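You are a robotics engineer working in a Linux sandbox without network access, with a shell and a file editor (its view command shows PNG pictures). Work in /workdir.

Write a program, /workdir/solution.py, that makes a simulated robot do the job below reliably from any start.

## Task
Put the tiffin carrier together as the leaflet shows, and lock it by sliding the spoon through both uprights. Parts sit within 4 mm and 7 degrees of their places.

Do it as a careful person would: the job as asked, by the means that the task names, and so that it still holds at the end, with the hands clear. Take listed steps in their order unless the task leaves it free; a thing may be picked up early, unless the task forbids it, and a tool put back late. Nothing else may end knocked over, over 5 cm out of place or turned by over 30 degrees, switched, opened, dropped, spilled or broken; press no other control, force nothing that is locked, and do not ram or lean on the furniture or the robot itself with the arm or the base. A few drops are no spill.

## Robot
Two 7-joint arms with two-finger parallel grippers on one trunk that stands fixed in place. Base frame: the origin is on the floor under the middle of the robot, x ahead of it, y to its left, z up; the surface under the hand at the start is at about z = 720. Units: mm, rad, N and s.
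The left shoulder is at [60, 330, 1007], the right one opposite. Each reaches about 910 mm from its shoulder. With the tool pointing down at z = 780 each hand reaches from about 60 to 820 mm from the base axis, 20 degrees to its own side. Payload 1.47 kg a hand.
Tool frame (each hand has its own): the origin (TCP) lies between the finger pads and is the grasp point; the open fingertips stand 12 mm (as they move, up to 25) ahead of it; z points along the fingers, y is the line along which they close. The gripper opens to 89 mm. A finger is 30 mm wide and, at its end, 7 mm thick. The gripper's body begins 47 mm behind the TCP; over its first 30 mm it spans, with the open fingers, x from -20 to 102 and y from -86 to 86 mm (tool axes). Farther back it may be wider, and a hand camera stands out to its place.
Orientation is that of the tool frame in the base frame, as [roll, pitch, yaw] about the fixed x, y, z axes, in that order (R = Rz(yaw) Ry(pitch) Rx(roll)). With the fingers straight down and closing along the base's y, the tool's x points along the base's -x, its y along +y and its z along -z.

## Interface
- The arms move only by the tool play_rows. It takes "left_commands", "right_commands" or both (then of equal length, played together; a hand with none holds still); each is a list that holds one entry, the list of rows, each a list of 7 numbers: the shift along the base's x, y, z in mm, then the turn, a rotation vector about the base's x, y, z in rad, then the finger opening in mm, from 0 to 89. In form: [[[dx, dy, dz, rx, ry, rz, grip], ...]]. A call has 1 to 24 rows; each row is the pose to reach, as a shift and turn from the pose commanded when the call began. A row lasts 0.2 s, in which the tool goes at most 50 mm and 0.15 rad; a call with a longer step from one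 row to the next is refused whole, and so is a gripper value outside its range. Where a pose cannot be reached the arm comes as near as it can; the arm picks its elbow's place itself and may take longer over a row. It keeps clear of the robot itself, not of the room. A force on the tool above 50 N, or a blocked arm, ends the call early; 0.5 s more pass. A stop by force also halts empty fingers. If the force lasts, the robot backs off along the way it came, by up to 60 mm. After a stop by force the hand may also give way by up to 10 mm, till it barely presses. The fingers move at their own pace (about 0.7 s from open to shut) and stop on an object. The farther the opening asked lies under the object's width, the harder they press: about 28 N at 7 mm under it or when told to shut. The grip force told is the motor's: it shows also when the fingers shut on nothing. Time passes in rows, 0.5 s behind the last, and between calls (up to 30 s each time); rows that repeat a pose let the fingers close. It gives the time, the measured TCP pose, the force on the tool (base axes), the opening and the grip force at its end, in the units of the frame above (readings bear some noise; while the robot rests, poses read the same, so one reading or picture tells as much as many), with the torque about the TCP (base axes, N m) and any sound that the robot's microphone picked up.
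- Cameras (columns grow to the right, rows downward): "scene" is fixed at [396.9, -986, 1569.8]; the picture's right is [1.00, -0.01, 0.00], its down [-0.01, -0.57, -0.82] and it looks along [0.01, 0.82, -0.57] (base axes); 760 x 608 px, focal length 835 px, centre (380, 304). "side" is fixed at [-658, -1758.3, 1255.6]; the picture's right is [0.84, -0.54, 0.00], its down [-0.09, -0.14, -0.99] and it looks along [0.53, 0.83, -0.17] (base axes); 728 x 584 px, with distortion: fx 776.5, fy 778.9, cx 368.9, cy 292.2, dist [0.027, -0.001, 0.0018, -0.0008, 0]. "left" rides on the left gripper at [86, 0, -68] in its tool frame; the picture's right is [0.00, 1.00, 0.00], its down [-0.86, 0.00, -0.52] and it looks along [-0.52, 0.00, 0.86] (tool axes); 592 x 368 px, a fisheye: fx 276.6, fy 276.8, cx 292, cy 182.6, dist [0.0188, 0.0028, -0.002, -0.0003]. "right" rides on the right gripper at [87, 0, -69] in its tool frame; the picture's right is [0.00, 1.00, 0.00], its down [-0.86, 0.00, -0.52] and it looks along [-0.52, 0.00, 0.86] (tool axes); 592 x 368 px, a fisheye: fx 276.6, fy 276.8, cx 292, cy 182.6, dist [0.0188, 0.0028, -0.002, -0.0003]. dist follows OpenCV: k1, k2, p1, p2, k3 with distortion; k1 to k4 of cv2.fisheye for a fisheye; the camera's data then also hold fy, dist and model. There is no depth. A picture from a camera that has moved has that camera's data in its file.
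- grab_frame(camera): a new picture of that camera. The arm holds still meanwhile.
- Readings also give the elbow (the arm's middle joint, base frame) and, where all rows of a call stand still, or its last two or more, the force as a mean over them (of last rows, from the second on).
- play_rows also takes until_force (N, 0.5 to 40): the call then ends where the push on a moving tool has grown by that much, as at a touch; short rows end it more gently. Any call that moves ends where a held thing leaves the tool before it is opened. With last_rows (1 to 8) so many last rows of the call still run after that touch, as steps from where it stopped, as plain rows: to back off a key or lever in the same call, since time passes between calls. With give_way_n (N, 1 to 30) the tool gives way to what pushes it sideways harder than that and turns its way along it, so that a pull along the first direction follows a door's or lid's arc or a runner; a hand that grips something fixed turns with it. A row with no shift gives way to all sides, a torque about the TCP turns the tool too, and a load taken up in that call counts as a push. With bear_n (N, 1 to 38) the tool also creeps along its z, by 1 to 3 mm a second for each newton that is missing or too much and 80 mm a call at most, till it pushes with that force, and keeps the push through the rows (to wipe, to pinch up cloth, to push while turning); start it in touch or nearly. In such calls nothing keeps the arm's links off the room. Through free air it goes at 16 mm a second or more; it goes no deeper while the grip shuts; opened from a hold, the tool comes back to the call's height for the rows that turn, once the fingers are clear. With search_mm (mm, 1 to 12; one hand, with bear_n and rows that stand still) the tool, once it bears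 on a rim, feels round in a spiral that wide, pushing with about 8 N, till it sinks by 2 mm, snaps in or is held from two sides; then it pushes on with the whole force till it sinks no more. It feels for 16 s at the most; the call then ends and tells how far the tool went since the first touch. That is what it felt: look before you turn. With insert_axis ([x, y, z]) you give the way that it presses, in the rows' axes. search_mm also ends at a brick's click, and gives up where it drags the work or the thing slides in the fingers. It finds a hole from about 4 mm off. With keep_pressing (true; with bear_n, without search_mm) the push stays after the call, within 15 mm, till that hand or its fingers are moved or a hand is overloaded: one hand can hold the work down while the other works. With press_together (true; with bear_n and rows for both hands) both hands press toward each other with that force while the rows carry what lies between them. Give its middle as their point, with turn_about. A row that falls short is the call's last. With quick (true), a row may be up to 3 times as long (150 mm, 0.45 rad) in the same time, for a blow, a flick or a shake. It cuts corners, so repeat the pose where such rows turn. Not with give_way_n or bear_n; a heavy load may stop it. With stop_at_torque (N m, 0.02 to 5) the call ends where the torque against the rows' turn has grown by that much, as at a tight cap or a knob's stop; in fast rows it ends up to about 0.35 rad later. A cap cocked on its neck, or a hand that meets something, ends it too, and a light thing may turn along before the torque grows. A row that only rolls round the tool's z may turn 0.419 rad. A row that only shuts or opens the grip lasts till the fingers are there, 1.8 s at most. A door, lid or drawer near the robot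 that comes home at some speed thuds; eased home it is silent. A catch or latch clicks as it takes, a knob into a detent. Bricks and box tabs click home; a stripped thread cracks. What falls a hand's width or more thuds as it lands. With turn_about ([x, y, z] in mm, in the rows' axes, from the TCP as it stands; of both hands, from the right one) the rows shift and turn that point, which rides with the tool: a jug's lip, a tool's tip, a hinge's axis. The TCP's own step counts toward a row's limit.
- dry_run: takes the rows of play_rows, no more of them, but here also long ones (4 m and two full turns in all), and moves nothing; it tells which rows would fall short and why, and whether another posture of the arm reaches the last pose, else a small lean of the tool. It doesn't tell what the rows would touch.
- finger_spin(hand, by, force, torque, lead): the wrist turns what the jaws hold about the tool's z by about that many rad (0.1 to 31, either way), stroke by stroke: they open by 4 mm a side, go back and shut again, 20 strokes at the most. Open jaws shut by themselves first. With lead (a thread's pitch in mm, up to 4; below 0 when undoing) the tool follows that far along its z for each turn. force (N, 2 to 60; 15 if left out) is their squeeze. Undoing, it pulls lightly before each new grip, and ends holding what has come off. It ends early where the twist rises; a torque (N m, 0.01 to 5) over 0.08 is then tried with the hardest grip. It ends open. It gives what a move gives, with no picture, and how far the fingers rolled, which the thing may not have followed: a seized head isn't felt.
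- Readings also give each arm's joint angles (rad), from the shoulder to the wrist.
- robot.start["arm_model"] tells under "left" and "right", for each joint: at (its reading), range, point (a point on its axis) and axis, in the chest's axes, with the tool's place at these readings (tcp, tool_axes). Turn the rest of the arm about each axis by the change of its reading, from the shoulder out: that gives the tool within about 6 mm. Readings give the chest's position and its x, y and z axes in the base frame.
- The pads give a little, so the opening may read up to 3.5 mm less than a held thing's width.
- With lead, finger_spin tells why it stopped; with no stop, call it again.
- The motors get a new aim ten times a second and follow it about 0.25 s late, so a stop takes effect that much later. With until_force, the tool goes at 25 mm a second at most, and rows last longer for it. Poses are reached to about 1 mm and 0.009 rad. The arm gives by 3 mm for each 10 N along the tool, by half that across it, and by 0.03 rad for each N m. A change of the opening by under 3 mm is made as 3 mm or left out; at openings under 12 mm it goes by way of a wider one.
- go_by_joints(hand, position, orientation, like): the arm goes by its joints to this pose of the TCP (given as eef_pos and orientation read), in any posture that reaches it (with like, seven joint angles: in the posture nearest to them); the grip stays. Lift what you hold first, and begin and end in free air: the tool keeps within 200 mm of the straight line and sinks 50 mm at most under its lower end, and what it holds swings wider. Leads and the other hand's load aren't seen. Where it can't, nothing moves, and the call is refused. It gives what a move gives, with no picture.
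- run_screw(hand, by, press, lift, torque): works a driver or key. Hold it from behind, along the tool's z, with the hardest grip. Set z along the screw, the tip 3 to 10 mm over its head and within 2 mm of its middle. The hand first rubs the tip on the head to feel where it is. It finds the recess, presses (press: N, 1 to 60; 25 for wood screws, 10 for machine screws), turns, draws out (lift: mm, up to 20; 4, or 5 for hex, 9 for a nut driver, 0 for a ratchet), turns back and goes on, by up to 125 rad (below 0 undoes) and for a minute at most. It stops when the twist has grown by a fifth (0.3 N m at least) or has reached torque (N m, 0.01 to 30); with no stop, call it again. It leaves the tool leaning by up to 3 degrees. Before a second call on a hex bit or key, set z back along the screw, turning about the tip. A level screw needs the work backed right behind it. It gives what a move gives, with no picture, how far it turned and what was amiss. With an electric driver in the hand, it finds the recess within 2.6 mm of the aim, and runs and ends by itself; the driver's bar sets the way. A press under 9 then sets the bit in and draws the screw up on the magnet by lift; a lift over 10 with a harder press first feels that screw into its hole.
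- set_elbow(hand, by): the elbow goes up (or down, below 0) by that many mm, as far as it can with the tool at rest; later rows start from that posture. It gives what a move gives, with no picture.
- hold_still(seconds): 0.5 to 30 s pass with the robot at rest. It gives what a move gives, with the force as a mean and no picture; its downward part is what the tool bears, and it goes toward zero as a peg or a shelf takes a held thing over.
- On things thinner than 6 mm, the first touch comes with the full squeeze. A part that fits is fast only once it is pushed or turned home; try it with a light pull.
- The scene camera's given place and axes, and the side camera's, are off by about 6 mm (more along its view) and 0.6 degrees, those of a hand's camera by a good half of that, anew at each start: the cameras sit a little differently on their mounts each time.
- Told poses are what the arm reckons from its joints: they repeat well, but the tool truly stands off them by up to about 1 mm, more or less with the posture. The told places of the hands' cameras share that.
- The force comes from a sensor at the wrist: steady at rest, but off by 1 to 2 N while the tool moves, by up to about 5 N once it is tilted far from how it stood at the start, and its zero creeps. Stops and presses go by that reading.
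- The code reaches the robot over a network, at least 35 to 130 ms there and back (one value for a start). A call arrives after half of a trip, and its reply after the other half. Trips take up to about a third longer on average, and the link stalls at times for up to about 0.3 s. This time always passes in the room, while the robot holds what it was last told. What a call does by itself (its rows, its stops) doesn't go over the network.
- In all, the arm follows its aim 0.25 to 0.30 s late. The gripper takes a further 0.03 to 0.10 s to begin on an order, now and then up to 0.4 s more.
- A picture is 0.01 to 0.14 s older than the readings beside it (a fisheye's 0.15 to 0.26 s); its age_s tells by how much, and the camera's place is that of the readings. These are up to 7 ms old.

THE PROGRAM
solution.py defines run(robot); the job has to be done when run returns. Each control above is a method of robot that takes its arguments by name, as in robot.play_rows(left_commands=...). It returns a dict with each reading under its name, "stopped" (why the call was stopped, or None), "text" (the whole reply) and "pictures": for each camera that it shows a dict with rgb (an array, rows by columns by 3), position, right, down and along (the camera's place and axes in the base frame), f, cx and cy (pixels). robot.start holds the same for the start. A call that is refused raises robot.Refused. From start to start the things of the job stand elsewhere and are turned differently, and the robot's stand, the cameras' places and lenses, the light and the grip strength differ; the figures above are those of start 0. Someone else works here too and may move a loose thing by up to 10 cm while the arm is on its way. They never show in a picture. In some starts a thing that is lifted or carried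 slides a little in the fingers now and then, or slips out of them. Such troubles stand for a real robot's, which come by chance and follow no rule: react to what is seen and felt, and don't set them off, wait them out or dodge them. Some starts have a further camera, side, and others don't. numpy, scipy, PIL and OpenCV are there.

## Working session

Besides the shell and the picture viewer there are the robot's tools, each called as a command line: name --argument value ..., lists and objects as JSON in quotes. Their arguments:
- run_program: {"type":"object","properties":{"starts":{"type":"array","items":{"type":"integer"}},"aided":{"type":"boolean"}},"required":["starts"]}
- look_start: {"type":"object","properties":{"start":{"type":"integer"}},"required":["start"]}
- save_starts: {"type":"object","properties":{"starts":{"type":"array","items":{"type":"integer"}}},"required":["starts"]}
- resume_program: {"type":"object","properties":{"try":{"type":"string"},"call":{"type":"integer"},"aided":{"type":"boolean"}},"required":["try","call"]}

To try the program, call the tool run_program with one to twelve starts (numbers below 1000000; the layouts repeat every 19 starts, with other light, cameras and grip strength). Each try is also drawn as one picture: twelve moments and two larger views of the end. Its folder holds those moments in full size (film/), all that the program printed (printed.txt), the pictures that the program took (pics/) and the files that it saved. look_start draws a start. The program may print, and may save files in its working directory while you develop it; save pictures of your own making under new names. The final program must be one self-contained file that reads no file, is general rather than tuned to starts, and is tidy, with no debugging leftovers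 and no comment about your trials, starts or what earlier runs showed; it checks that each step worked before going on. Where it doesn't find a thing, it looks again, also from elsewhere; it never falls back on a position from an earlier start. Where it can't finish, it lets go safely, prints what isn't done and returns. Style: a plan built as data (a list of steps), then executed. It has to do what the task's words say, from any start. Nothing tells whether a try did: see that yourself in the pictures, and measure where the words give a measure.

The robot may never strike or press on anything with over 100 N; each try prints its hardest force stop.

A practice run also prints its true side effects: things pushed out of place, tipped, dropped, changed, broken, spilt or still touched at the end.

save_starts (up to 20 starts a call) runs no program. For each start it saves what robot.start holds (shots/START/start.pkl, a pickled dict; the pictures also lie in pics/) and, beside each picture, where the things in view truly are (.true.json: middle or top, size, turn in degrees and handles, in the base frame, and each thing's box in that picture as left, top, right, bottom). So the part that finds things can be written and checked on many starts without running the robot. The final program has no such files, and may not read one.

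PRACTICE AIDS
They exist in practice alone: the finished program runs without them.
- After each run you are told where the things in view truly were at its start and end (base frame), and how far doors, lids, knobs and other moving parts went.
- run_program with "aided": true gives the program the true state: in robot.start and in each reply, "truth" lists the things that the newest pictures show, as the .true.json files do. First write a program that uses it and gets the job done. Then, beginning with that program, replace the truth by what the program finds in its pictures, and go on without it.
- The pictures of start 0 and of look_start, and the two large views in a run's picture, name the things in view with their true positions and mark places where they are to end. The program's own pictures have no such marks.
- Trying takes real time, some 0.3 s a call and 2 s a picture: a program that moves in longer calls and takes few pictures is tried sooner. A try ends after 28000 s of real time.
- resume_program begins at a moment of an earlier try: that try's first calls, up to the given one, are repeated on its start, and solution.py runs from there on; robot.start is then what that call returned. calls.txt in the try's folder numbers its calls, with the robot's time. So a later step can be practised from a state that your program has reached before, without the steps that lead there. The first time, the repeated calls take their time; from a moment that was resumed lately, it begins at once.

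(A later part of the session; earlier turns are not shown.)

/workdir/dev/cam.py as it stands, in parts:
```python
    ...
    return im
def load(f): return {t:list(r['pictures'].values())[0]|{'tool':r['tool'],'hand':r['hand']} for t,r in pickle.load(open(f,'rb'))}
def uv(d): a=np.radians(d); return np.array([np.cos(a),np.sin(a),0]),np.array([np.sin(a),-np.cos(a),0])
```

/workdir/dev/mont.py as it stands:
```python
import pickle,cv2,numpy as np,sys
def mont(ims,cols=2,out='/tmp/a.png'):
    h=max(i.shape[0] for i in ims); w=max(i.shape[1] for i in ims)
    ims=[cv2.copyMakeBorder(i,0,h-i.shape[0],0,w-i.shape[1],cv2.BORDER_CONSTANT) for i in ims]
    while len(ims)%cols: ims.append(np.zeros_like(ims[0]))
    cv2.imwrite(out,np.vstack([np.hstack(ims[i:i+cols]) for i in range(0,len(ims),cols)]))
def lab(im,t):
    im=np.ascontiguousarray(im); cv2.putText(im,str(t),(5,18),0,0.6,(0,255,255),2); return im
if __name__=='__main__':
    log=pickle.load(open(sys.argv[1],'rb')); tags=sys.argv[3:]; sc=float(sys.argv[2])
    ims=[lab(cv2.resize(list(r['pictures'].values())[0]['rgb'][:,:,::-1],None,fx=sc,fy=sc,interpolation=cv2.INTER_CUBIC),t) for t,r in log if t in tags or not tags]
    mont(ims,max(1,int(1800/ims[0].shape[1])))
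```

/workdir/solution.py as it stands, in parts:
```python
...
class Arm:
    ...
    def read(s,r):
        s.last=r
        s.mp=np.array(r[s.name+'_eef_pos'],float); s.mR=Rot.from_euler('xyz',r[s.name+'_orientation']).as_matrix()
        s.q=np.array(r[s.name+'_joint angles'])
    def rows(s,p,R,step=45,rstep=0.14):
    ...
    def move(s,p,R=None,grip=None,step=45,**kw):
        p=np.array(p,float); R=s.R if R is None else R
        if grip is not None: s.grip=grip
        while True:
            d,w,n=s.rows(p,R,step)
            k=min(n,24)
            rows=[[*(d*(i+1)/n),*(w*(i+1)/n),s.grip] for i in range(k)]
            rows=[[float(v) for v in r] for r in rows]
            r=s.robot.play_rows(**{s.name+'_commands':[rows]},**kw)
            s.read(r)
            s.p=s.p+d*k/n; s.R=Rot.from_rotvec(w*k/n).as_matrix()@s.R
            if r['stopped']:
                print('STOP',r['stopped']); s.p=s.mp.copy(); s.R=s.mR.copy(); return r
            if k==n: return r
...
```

View /tmp/a.png

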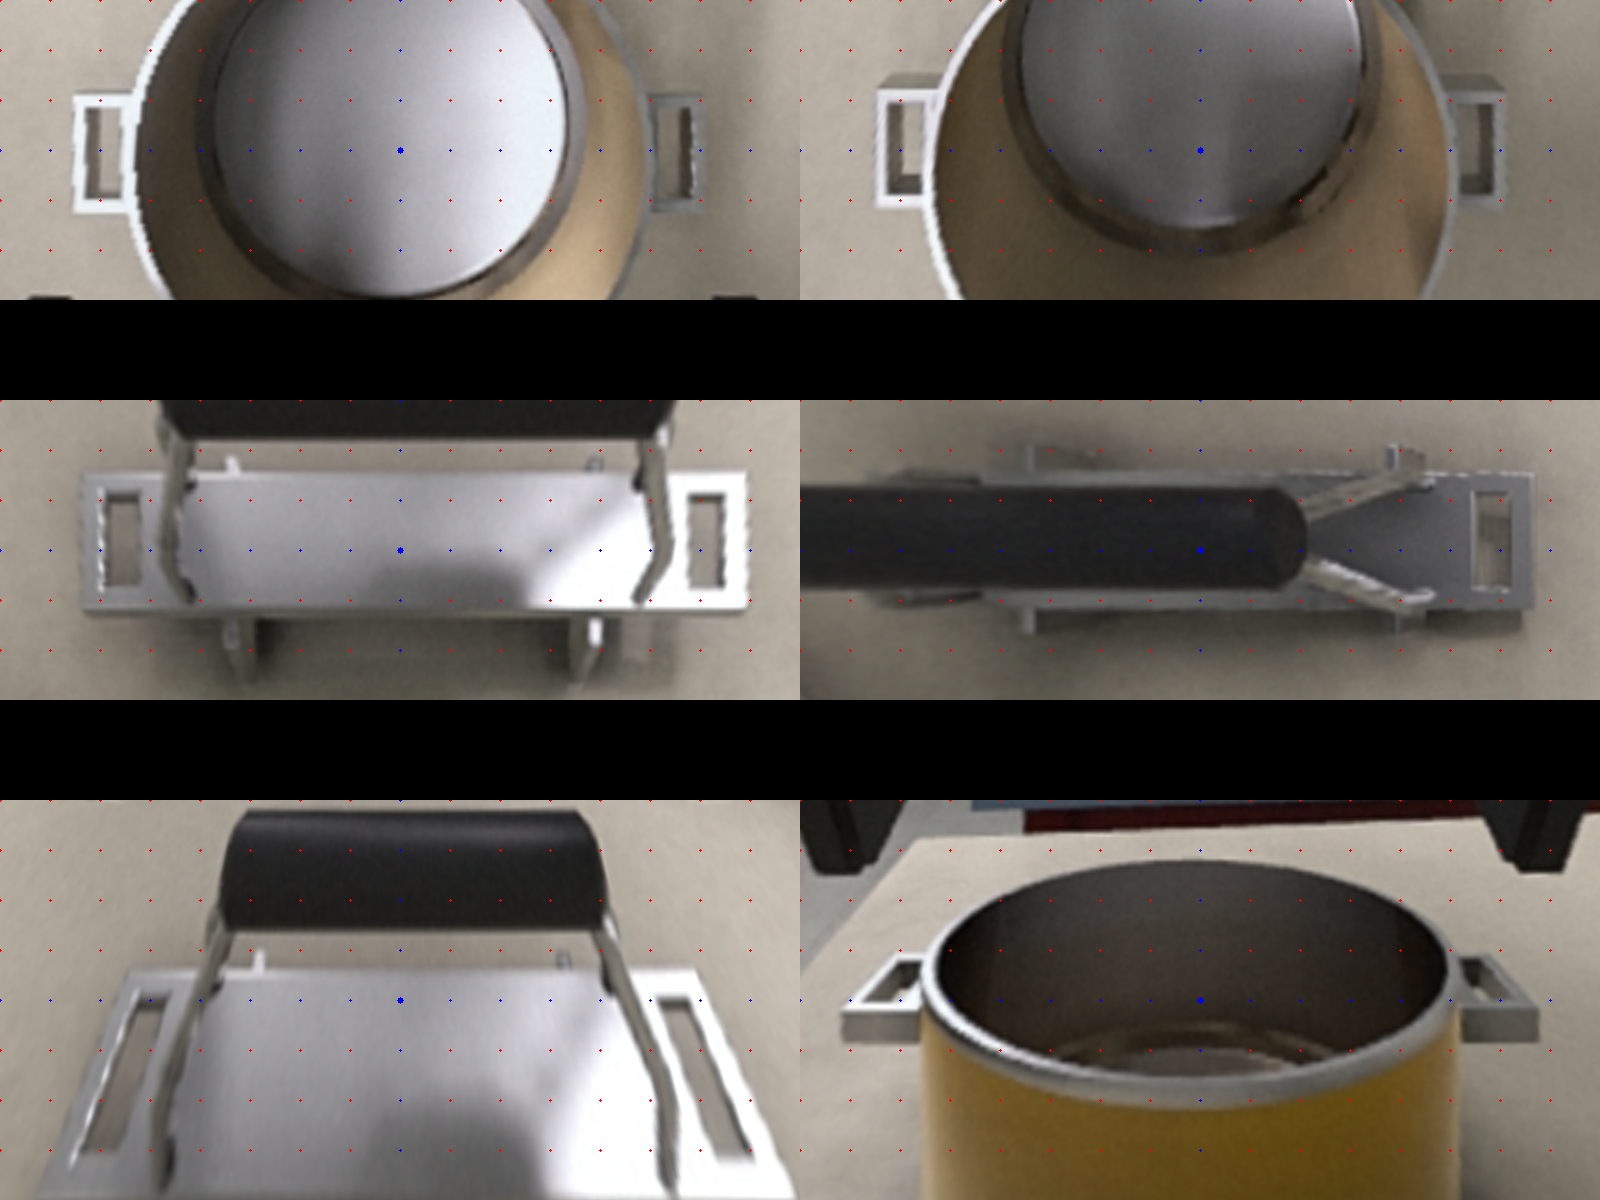

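View /tmp/b.png

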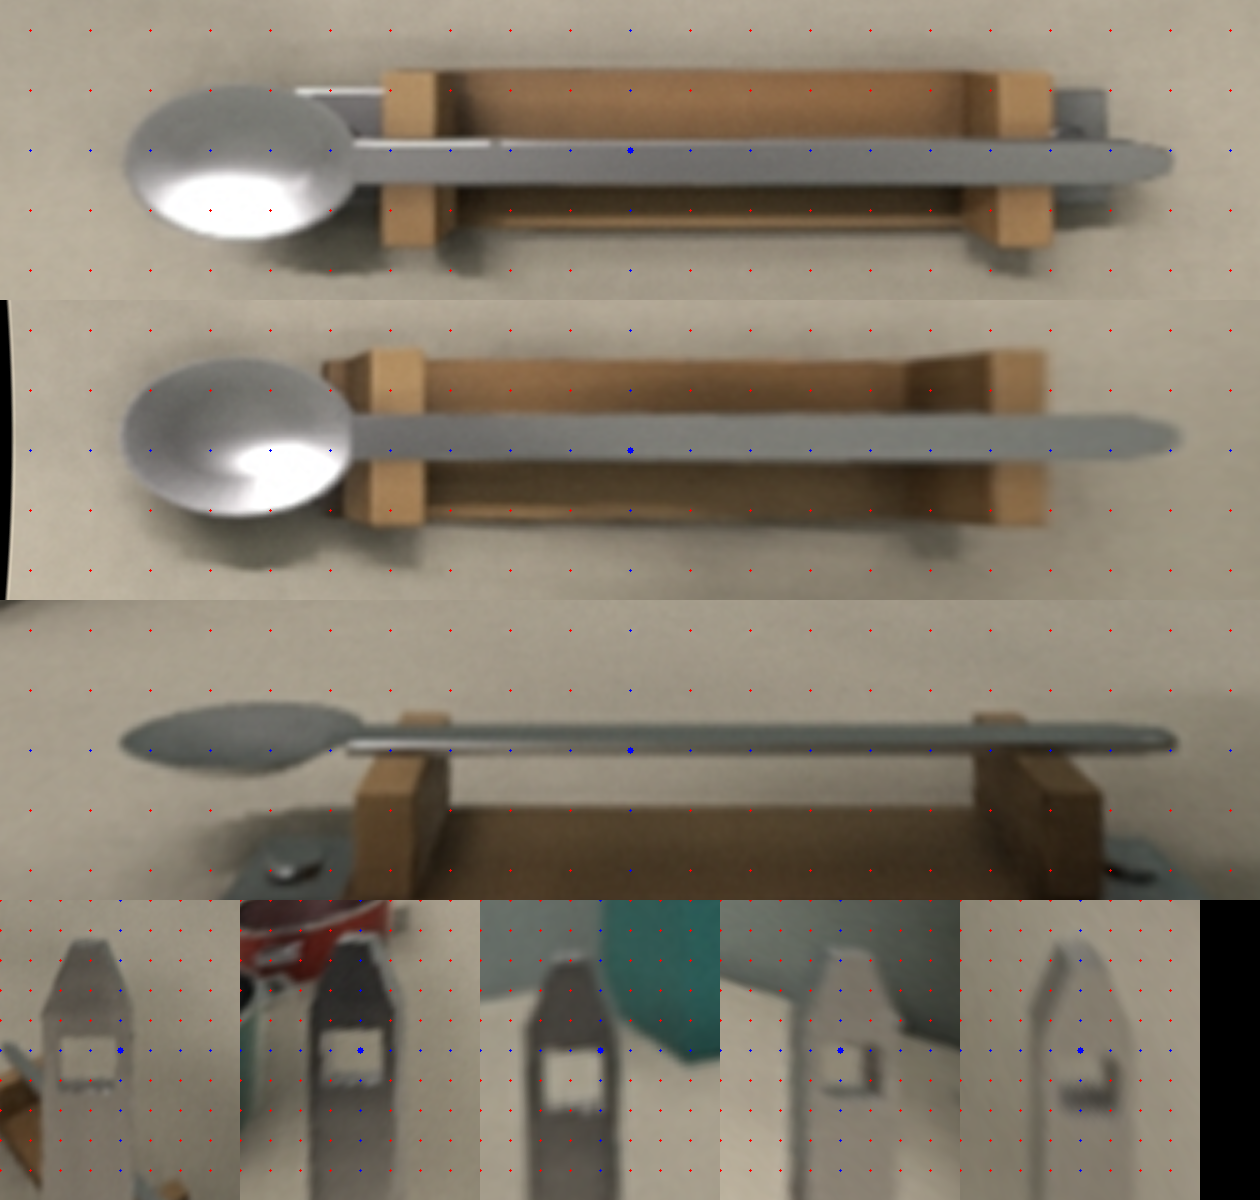

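```bash
cd /workdir
cat > dev/base.py <<'EOF'
import numpy as np, cv2, pickle, time
from scipy.spatial.transform import Rotation as Rot
rad=np.radians
def wrap(a): return (a+np.pi)%(2*np.pi)-np.pi
def rz(a): return Rot.from_rotvec([0,0,a]).as_matrix()
def down(yaw, lean=0.0, roll=0.0):
    x=np.array([np.cos(yaw),np.sin(yaw),0]); z=np.array([0,0,-1.0]); y=np.cross(z,x)
    return np.column_stack([x,y,z])@Rot.from_rotvec([roll,lean,0]).as_matrix()
LOG=[]
class Arm:
    def __init__(s,robot,name):
        s.robot=robot; s.name=name; s.read(robot.start); s.grip=89.0
        s.sh=np.array([60,330 if name=='left' else -330.]); s.sg=1 if name=='left' else -1
    def read(s,r):
        s.last=r; n=s.name
        s.p=np.array(r[n+'_eef_pos'],float); s.R=Rot.from_euler('xyz',r[n+'_orientation']).as_matrix()
        s.q=np.array(r[n+'_joint angles']); s.w=r[n+'_grip_width']; s.F=np.array(r[n+'_wrist_force']); s.T=np.array(r[n+'_torque']); s.gf=r[n+'_grasp_force']
    def az(s,p): return np.arctan2(p[1]-s.sh[1],p[0]-s.sh[0])
    def split(s,R):
        yaw=np.arctan2(R[1,0]+R[0,1],R[0,0]-R[1,1]); return yaw,Rot.from_matrix(down(yaw).T@R).as_rotvec()
    def play(s,rows,**kw):
        for i in range(0,len(rows),24):
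            p0,R0=(s.p,s.R) if i==0 else rows[i-1]
            rr=[[float(v) for v in (*(p-p0),*Rot.from_matrix(R@R0.T).as_rotvec(),s.grip)] for p,R in rows[i:i+24]]
            r=s.robot.play_rows(**{s.name+'_commands':[rr]},**kw); s.read(r)
            if r['stopped'] or not r['text'].startswith('time'): print('   !',r['stopped'],'|',r['text'].split('time:')[0][:200])
            if r['stopped']: break
        return r
    def move(s,p,R=None,grip=None,step=45,hold=0,**kw):
        p=np.array(p,float); R=s.R if R is None else R
        if grip is not None: s.grip=grip
        y0,t0=s.split(s.R); y1,t1=s.split(R)
        g=s.az(s.p)+s.sg*s.q[6]; y0=g+wrap(y0-g); y1=s.az(p)+wrap(y1-s.az(p))
        if abs(wrap(y1-y0))<0.3: y1=y0+wrap(y1-y0)
        n=int(max(1,np.ceil(np.linalg.norm(p-s.p)/step),np.ceil((abs(y1-y0)+np.linalg.norm(t1-t0))/0.14)))
        rows=[(s.p+(p-s.p)*f,down(y0+(y1-y0)*f)@Rot.from_rotvec(t0+(t1-t0)*f).as_matrix()) for f in np.arange(1,n+1)/n]
        return s.play(rows+rows[-1:]*hold,**kw)
    def fine(s,p,R=None,n=2):
        R=s.R if R is None else R
        for i in range(n):
            r=s.move(p,R,hold=1)
            if np.linalg.norm(s.p-p)<0.3: break
        return r
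    def jaws(s,g):
        s.grip=g; r=s.robot.play_rows(**{s.name+'_commands':[[[0,0,0,0,0,0,g]]*2]}); s.read(r); return r
    def over(s,p,R,up=1010):
        s.move([s.p[0],s.p[1],max(up,s.p[2])]); s.move([p[0],p[1],max(up,p[2])],R); return s.fine(np.array(p,float),R)
    def shot(s,tag):
        r=dict(s.robot.grab_frame(camera=s.name)); r['tool']=(s.p.copy(),s.R.copy()); r['hand']=s.name
        r['pictures'][s.name]['width']=s.w; r['pictures'][s.name]['truth']=r.get('truth'); r['pictures'][s.name]['q']=s.q
        LOG.append((tag,r)); return r
    def look(a,target,dist,yaw,lean,tag,up=0,roll=0):
        R=down(rad(yaw),rad(lean),rad(roll))
        al=R@np.array([-0.52,0,0.86]); al/=np.linalg.norm(al)
        p=np.array(target)-al*dist-R@np.array([86,0,-68.0])
        if up: a.over(p,R,up)
        else: a.move(p,R,hold=2)
        if np.linalg.norm(a.p-p)>2: print(tag,'off',np.round(a.p-p,1),a.q)
        return a.shot(tag)
def things(r): return {t['name'].replace('tiffin','').replace('tin','').strip():t for t in r['truth']}
def save(): pickle.dump(LOG,open('log.pkl','wb'))
EOF
cat dev/base.py > solution.py; cat >> solution.py <<'EOF'

def run(robot):
    L=Arm(robot,'left'); Rr=Arm(robot,'right'); T=things(robot.start)
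    Rr.move([380,-380,1080],down(rad(120)))
    for a,names in ((L,['deep','shallow','spoon','frame']),(Rr,['medium','lid','handle','frame'])):
        a.shot(a.name+'_start')
        for n in names:
            c=np.array(T[n]['centre']); az=np.degrees(a.az(c))
            if n=='frame':
                c[2]=880; vs=[(-140,0,200),(-140,-20,200),(-70,10,200),(0,10,200),(70,0,200),(140,-25,200),(140,15,200)]
            else:
                vs=[(-140,-20,175),(-140,20,175),(-50,0,175),(40,10,175),(130,-15,175)]
            if a.sg<0: vs=[(-y,l,d) for y,l,d in vs]
            for i,(y,l,d) in enumerate(vs):
                if n in('lid','handle') and abs(y)<100: d=290
                a.look(c,d,az+y,l,f'{a.name}_{n}_{i}',up=1000 if i==0 else 0)
            a.move([a.p[0],a.p[1],1010])
        a.over([350,a.sg*350-100*(a.sg<0),1050],down(rad(0)))
        for g in (70,50,35,20,0,89):
            a.jaws(g); a.shot(f'{a.name}_open_{g}'); print(g,a.w)
        for k in range(4):
            p=a.p+[1.5,-1,0.5]
            for j in range(3):
                a.move(p,down(0),hold=1); print(np.round(a.p-p,1),np.round(Rot.from_matrix(a.R@down(0).T).as_rotvec(),3),end='')
            print()
    save()
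EOF
```

```text
(no output)
```

run_program --starts '[0,12]' --aided true

```text
start 0: the program ran to its end; ended at 271 s after 184 calls; force stops 0; side effects: none; picture: runs/005_start0/film.png
truly, at the start (base frame, mm): tiffin frame middle [448.0, 164.0, 819.0], turned 71.0 degrees; deep tiffin tin middle [358.0, 401.0, 751.0], turned 11.0 degrees; medium tiffin tin middle [348.0, -194.0, 746.0], turned -172.0 degrees; shallow tiffin tin middle [450.0, 563.0, 741.0], turned -113.0 degrees; tiffin lid middle [405.0, -9.0, 733.0], turned -60.0 degrees; tiffin handle middle [607.0, -4.0, 756.0], turned 141.0 degrees; tiffin spoon middle [580.0, 351.0, 744.0], turned -90.0 degrees; leaflet middle [800.0, -87.0, 853.0], turned -87.0 degrees
truly, at the end (base frame, mm): tiffin frame middle [448.0, 164.0, 819.0], turned 71.0 degrees; deep tiffin tin middle [358.0, 401.0, 751.0], turned 11.0 degrees; medium tiffin tin middle [348.0, -194.0, 746.0], turned -172.0 degrees; shallow tiffin tin middle [450.0, 563.0, 741.0], turned -113.0 degrees; tiffin lid middle [405.0, -9.0, 733.0], turned -60.0 degrees; tiffin handle middle [607.0, -4.0, 756.0], turned 141.0 degrees; tiffin spoon middle [580.0, 351.0, 744.0], turned -90.0 degrees
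70 69.9
50 49.9
35 34.8
20 20.0
0 0.0
89 88.9
[ 0.7  0.2 -0.6] [-0.002 -0.002  0.004][-0.6  0.   0.4] [-0.002 -0.002 -0.006][0.5 0.1 0.5] [-0.002 -0.002  0.003]
[-0.1 -0.2 -0.5] [-0.002 -0.002  0.003][ 0.  -0.1 -0.5] [-0.002  0.007 -0.005][-0.1 -0.2  0.5] [ 0.007 -0.002  0.004]
[-0.5 -0.1 -0.5] [-0.002 -0.002 -0.005][0.6 0.  0.5] [-0.002 -0.002  0.005][-0.4  0.2  0.4] [-0.002  0.007 -0.005]
[ 0.5 -0.2 -0.4] [-0.002 -0.002  0.005][-0.6 -0.3 -0.6] [ 0.007 -0.002 -0.005][0.4 0.6 0.5] [-0.002 -0.002  0.005]
right_handle_1 off [-2.8 -0.1 -0.7] [ 0.325  1.258  0.508  0.475 -0.269  1.716 -2.428]
right_frame_6 off [-1.2 -2.  -1.6] [ 1.014  1.066 -0.215  0.342  0.03   1.932  2.44 ]
70 69.9
50 49.9
35 34.8
20 20.0
0 0.0
89 88.9
[-0.4 -0.2 -0.5] [ 0.002 -0.002 -0.002][ 0.8  0.2 -0.2] [-0.007  0.007 -0.002][-0.3  0.1  0.9] [ 0.002 -0.002  0.007]
[-0.3  0.1 -0.7] [ 0.002 -0.002 -0.002][ 0.8 -0.1  0.2] [ 0.002 -0.002 -0.002][-0.1  0.   0.2] [ 0.002  0.007 -0.002]
[-0.6  0.2 -0.4] [-0.007 -0.001 -0.002][ 0.3  0.  -0.4] [ 0.004 -0.002  0.007][0.4 0.1 0.6] [ 0.002 -0.002 -0.002]
[-0.6 -0.1 -0.3] [ 0.002 -0.002 -0.002][0.7 0.1 0.4] [-0.006  0.007 -0.002][-0.6 -0.1 -0.3] [ 0.002 -0.002 -0.002]

start 12: the program ran to its end; ended at 269 s after 185 calls; force stops 0; side effects: none; picture: runs/005_start12/film.png
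truly, at the start (base frame, mm): tiffin frame middle [404.0, 98.0, 819.0], turned 109.0 degrees; deep tiffin tin middle [393.0, 277.0, 751.0], turned 165.0 degrees; medium tiffin tin middle [435.0, -281.0, 746.0], turned -42.0 degrees; shallow tiffin tin middle [440.0, 533.0, 741.0], turned 52.0 degrees; tiffin lid middle [369.0, -66.0, 733.0], turned 123.0 degrees; tiffin handle middle [630.0, 57.0, 756.0], turned 139.0 degrees; tiffin spoon middle [580.0, 251.0, 744.0], turned -90.0 degrees; leaflet middle [715.0, -271.0, 853.0], turned -84.0 degrees
truly, at the end (base frame, mm): tiffin frame middle [404.0, 98.0, 819.0], turned 109.0 degrees; deep tiffin tin middle [393.0, 277.0, 751.0], turned 165.0 degrees; medium tiffin tin middle [435.0, -281.0, 746.0], turned -42.0 degrees; shallow tiffin tin middle [440.0, 533.0, 741.0], turned 52.0 degrees; tiffin lid middle [369.0, -66.0, 733.0], turned 123.0 degrees; tiffin handle middle [630.0, 57.0, 756.0], turned 139.0 degrees; tiffin spoon middle [580.0, 251.0, 744.0], turned -90.0 degrees
70 70.1
50 49.9
35 34.7
20 20.1
0 0.0
89 88.3
[ 0.4 -0.3  0.6] [ 0.002 -0.002 -0.005][-0.8  0.1 -0.5] [ 0.002 -0.001  0.004][ 0.1 -0.1  0.3] [ 0.002 -0.001  0.004]
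[-0.4 -0.3 -0.2] [-0.009 -0.002 -0.006][0.9 0.4 0.4] [ 0.002 -0.002  0.004][-0.1 -0.5 -0.6] [ 0.002  0.007 -0.005]
[-0.2  0.4 -0.2] [ 0.001 -0.002  0.003][-0.1 -0.5  0.8] [ 0.002 -0.002  0.003][-0.2  0.5 -0.4] [-0.    -0.002 -0.005]
[ 0.3 -0.1  0.4] [-0.    -0.002  0.003][ 0.3 -0.1 -0.3] [0.002 0.007 0.004][-0.7  0.  -0.7] [ 0.    -0.002 -0.005]
right_handle_1 off [-18.2   0.9  -1.4] [ 0.546  1.29   0.082  0.367  0.005  1.595 -2.468]
right_handle_2 off [ -1.2 -30.8 -47.1] [ 0.609  1.161  0.003  0.461  0.059  1.518 -1.58 ]
70 70.1
50 49.9
35 34.7
20 20.1
0 0.0
89 88.7
[-0.5  0.9  0.7] [-0.002 -0.002 -0.002][ 0.2  0.  -0.3] [-0.002 -0.002 -0.002][ 0.3  0.  -0.3] [0.    0.007 0.007]
[-0.5 -0.2  0.5] [-0.002 -0.002 -0.002][ 0.2 -0.2  0.1] [ 0.007 -0.001 -0.002][ 0.2 -0.1  0.1] [-0.002 -0.002 -0.002]
[-0.3 -0.3 -0.7] [-0.002 -0.002 -0.002][0.7 0.5 0.5] [-0.001  0.007  0.007][-0.5 -0.1 -0.7] [-0.002 -0.001 -0.002]
[-0.4  0.1  0.7] [-0.002 -0.001 -0.002][ 0.6 -0.2 -0.3] [ 0.007 -0.002 -0.002][-0.6 -0.2 -0.4] [-0.002 -0.002  0.007]
```

save_starts --starts '[19,25,38,44,1000,1001,5006,77777]'

```text
shots/19: start.pkl, pics/000_scene.true.json, pics/000_right.true.json, pics/000_left.true.json, pics/000_side.true.json
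shots/25: start.pkl, pics/000_scene.true.json, pics/000_right.true.json, pics/000_left.true.json, pics/000_side.true.json
shots/38: start.pkl, pics/000_scene.true.json, pics/000_right.true.json, pics/000_left.true.json, pics/000_side.true.json
shots/44: start.pkl, pics/000_scene.true.json, pics/000_right.true.json, pics/000_left.true.json, pics/000_side.true.json
shots/1000: start.pkl, pics/000_scene.true.json, pics/000_right.true.json, pics/000_left.true.json, pics/000_side.true.json
shots/1001: start.pkl, pics/000_scene.true.json, pics/000_right.true.json, pics/000_left.true.json, pics/000_side.true.json
shots/5006: start.pkl, pics/000_scene.true.json, pics/000_right.true.json, pics/000_left.true.json, pics/000_side.true.json
shots/77777: start.pkl, pics/000_scene.true.json, pics/000_right.true.json, pics/000_left.true.json, pics/000_side.true.json
```

```bash
cd /workdir; python3 -c "
import json,pickle,glob
for s in [0,19,38,6,25,44,1000,1001,5006,77777]:
    d=pickle.load(open(f'shots/{s}/start.pkl','rb'))
    T={}
    for f in glob.glob(f'shots/{s}/pics/*.true.json'):
        for t in json.load(open(f))['things']: T[t['name']]=t
    print(s,s%19,d['left_eef_pos'],d['pictures']['scene']['position'],[d['pictures']['left'][k] for k in ('f','cx','cy')],d['pictures']['left']['rgb'].shape,[(t['centre'][:2],t['yaw']) for t in T.values()][:4])
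"
python3 -c "
import sys; sys.path.insert(0,'dev')
from mont import *
ims=[lab(cv2.resize(cv2.imread(f'/workdir/shots/{s}/pics/000_{h}.png'),None,fx=.75,fy=.75,interpolation=cv2.INTER_AREA),f'{s}{h}') for s in (1,3,4,6,9,11,13,14,16,25) for h in ('left','right')]
mont(ims,4)"
```

```text
0 0 [449.6, 288.6, 1021.2] [ 396.9 -986.  1569.8] [276.6, 292.0, 182.6] (368, 592, 3) [([448.0, 164.0], 71.0), ([358.0, 401.0], 11.0), ([348.0, -194.0], -172.0), ([450.0, 563.0], -113.0)]
19 0 [397.7, 235.7, 1095.0] [ 726.7 -380.4 1668.4] [276.6, 292.0, 182.6] (368, 592, 3) [([448.0, 164.0], 71.0), ([358.0, 401.0], 11.0), ([348.0, -194.0], -172.0), ([450.0, 564.0], -113.0)]
38 0 [420.8, 326.6, 1052.8] [ 675.8 -405.9 1668.6] [276.6, 292.0, 182.6] (368, 592, 3) [([448.0, 164.0], 71.0), ([358.0, 401.0], 11.0), ([348.0, -194.0], -172.0), ([450.0, 563.0], -113.0)]
6 6 [474.5, 323.3, 989.2] [ 922.3 -576.7 1512.3] [276.6, 292.0, 182.6] (368, 592, 3) [([540.0, 225.0], -43.0), ([570.0, 419.0], 15.0), ([646.0, -301.0], -47.0), ([878.0, 177.0], -108.0)]
25 6 [400.1, 233.2, 1058.9] [ 439.7  559.8 1668.9] [276.6, 292.0, 182.6] (368, 592, 3) [([540.0, 225.0], -43.0), ([570.0, 419.0], 15.0), ([646.0, -301.0], -47.0), ([878.0, 177.0], -108.0)]
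44 6 [496.1, 303.0, 1033.8] [ 965.8 -941.3 1625.1] [276.6, 292.0, 182.6] (368, 592, 3) [([540.0, 225.0], -43.0), ([570.0, 419.0], 15.0), ([646.0, -301.0], -47.0), ([878.0, 177.0], -108.0)]
1000 12 [434.5, 158.7, 1044.3] [ 823.7  798.7 1551.3] [276.6, 292.0, 182.6] (368, 592, 3) [([404.0, 98.0], 109.0), ([393.0, 277.0], 165.0), ([435.0, -281.0], -42.0), ([440.0, 533.0], 52.0)]
1001 13 [425.7, 181.4, 1018.2] [ 807.2  575.3 1651.8] [276.6, 292.0, 182.6] (368, 592, 3) [([492.0, 95.0], 65.0), ([393.0, 281.0], -3.0), ([330.0, -250.0], -80.0), ([554.0, 495.0], -67.0)]
5006 9 [500.7, 89.3, 1059.1] [ 230.2 -743.5 1432.5] [276.6, 292.0, 182.6] (368, 592, 3) [([557.0, -148.0], -90.0), ([426.0, 137.0], -147.0), ([617.0, -327.0], 62.0), ([616.0, 391.0], -154.0)]
77777 10 [413.8, 207.4, 1095.3] [ 798.2 -532.  1475.7] [276.6, 292.0, 182.6] (368, 592, 3) [([427.0, 144.0], -13.0), ([397.0, 338.0], -89.0), ([423.0, -200.0], -176.0), ([533.0, 365.0], 101.0)]
```

View /tmp/a.png

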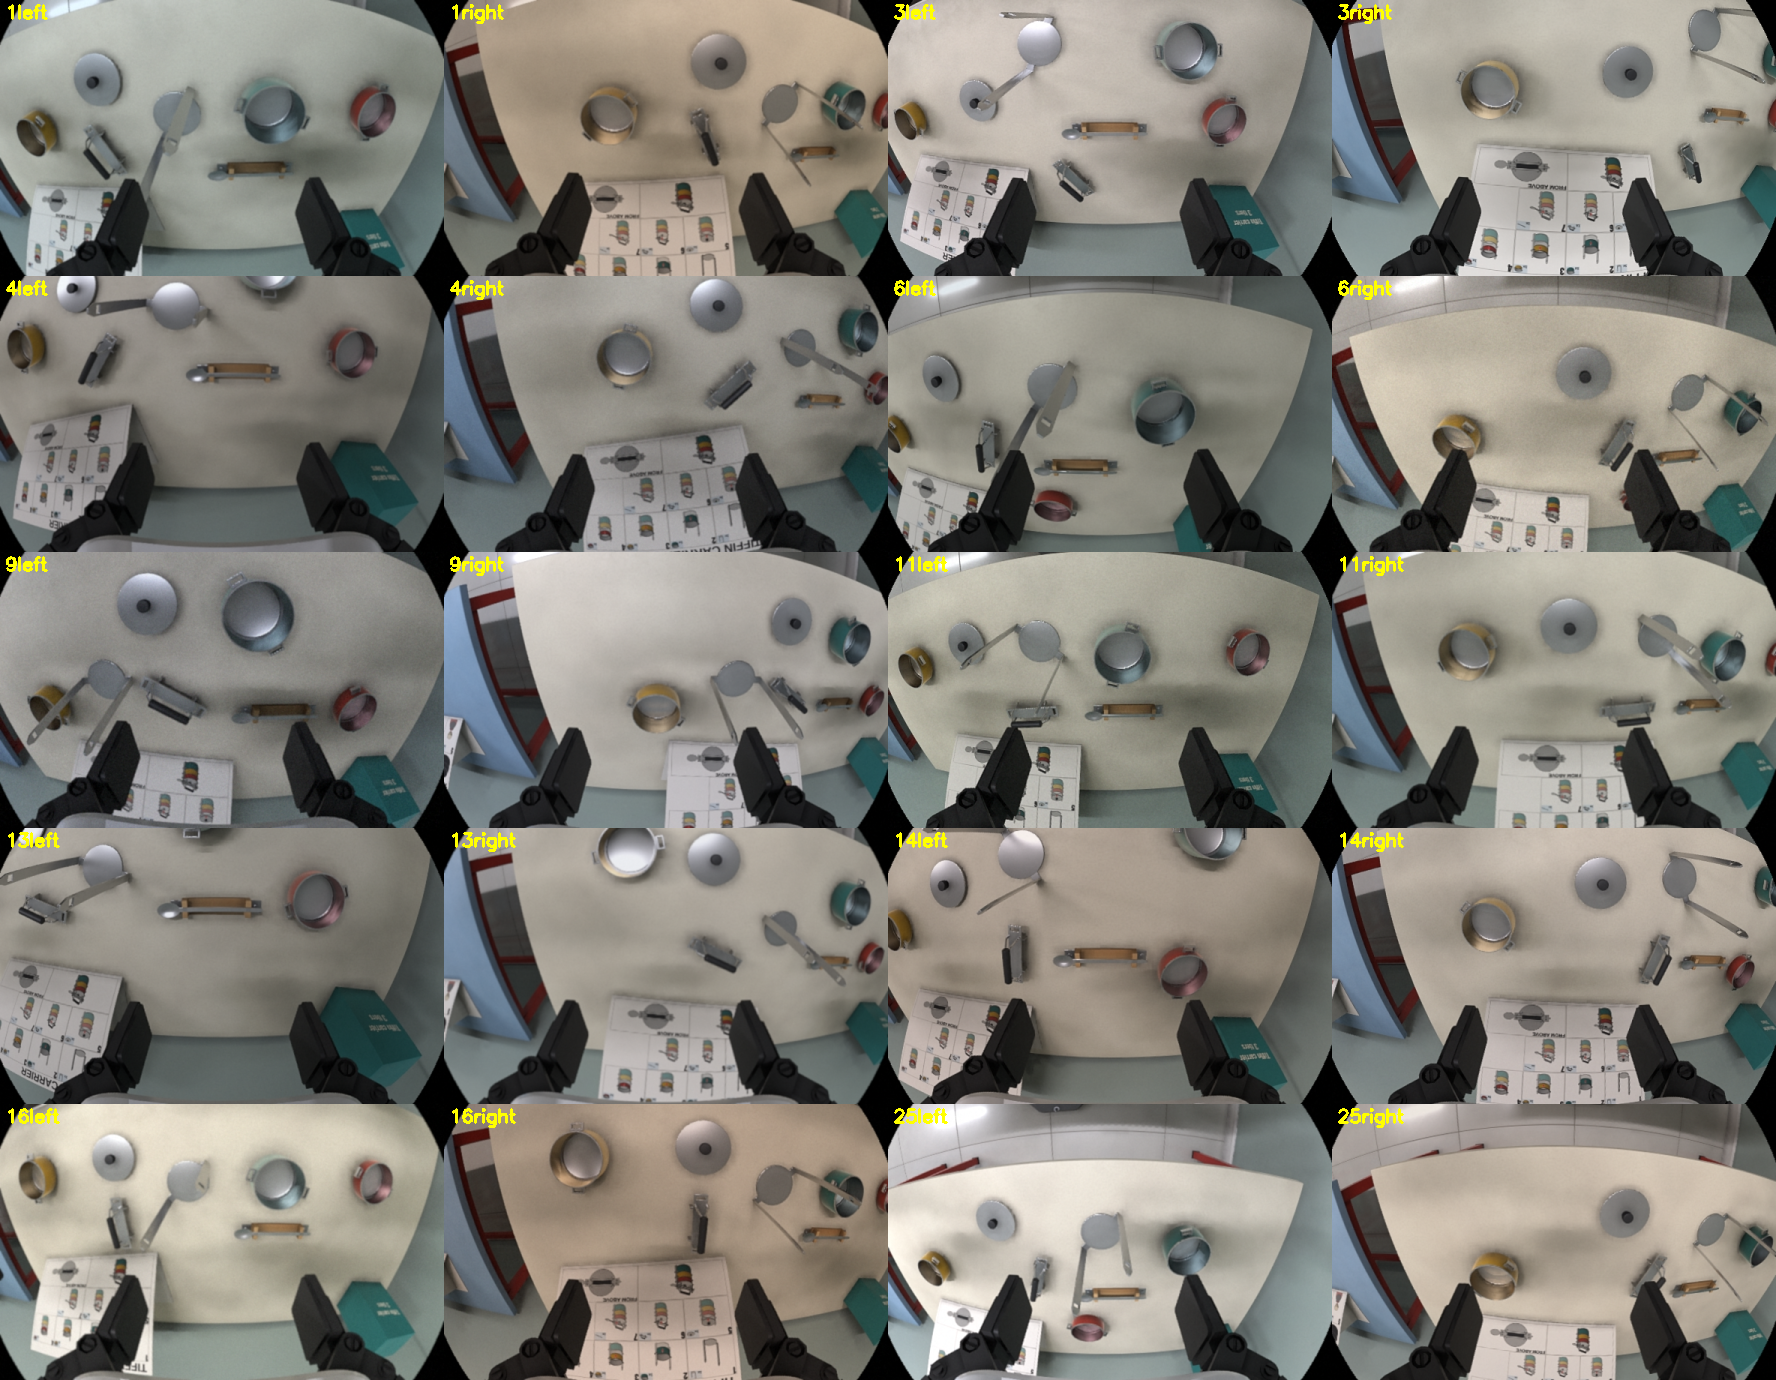

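```bash
cd /workdir
cat > /tmp/t.py <<'EOF'
import sys; sys.path.insert(0,'/workdir/dev')
from cam import *; from mont import *
D=load('/workdir/runs/005_start0/log.pkl')
ims=[lab(cv2.resize(((D[f'right_open_{g}']['rgb'][200:,:,::-1]/255.)**0.55*255).astype(np.uint8),None,fx=2.5,fy=2.5,interpolation=cv2.INTER_CUBIC),g) for g in (89,50,20,0)]
mont(ims,1)
EOF
python3 /tmp/t.py; ls dev runs
```

```text
dev:
base.py
cam.py
mont.py

runs:
002_start0
003_start0
004_start0
005_start0
005_start12
```

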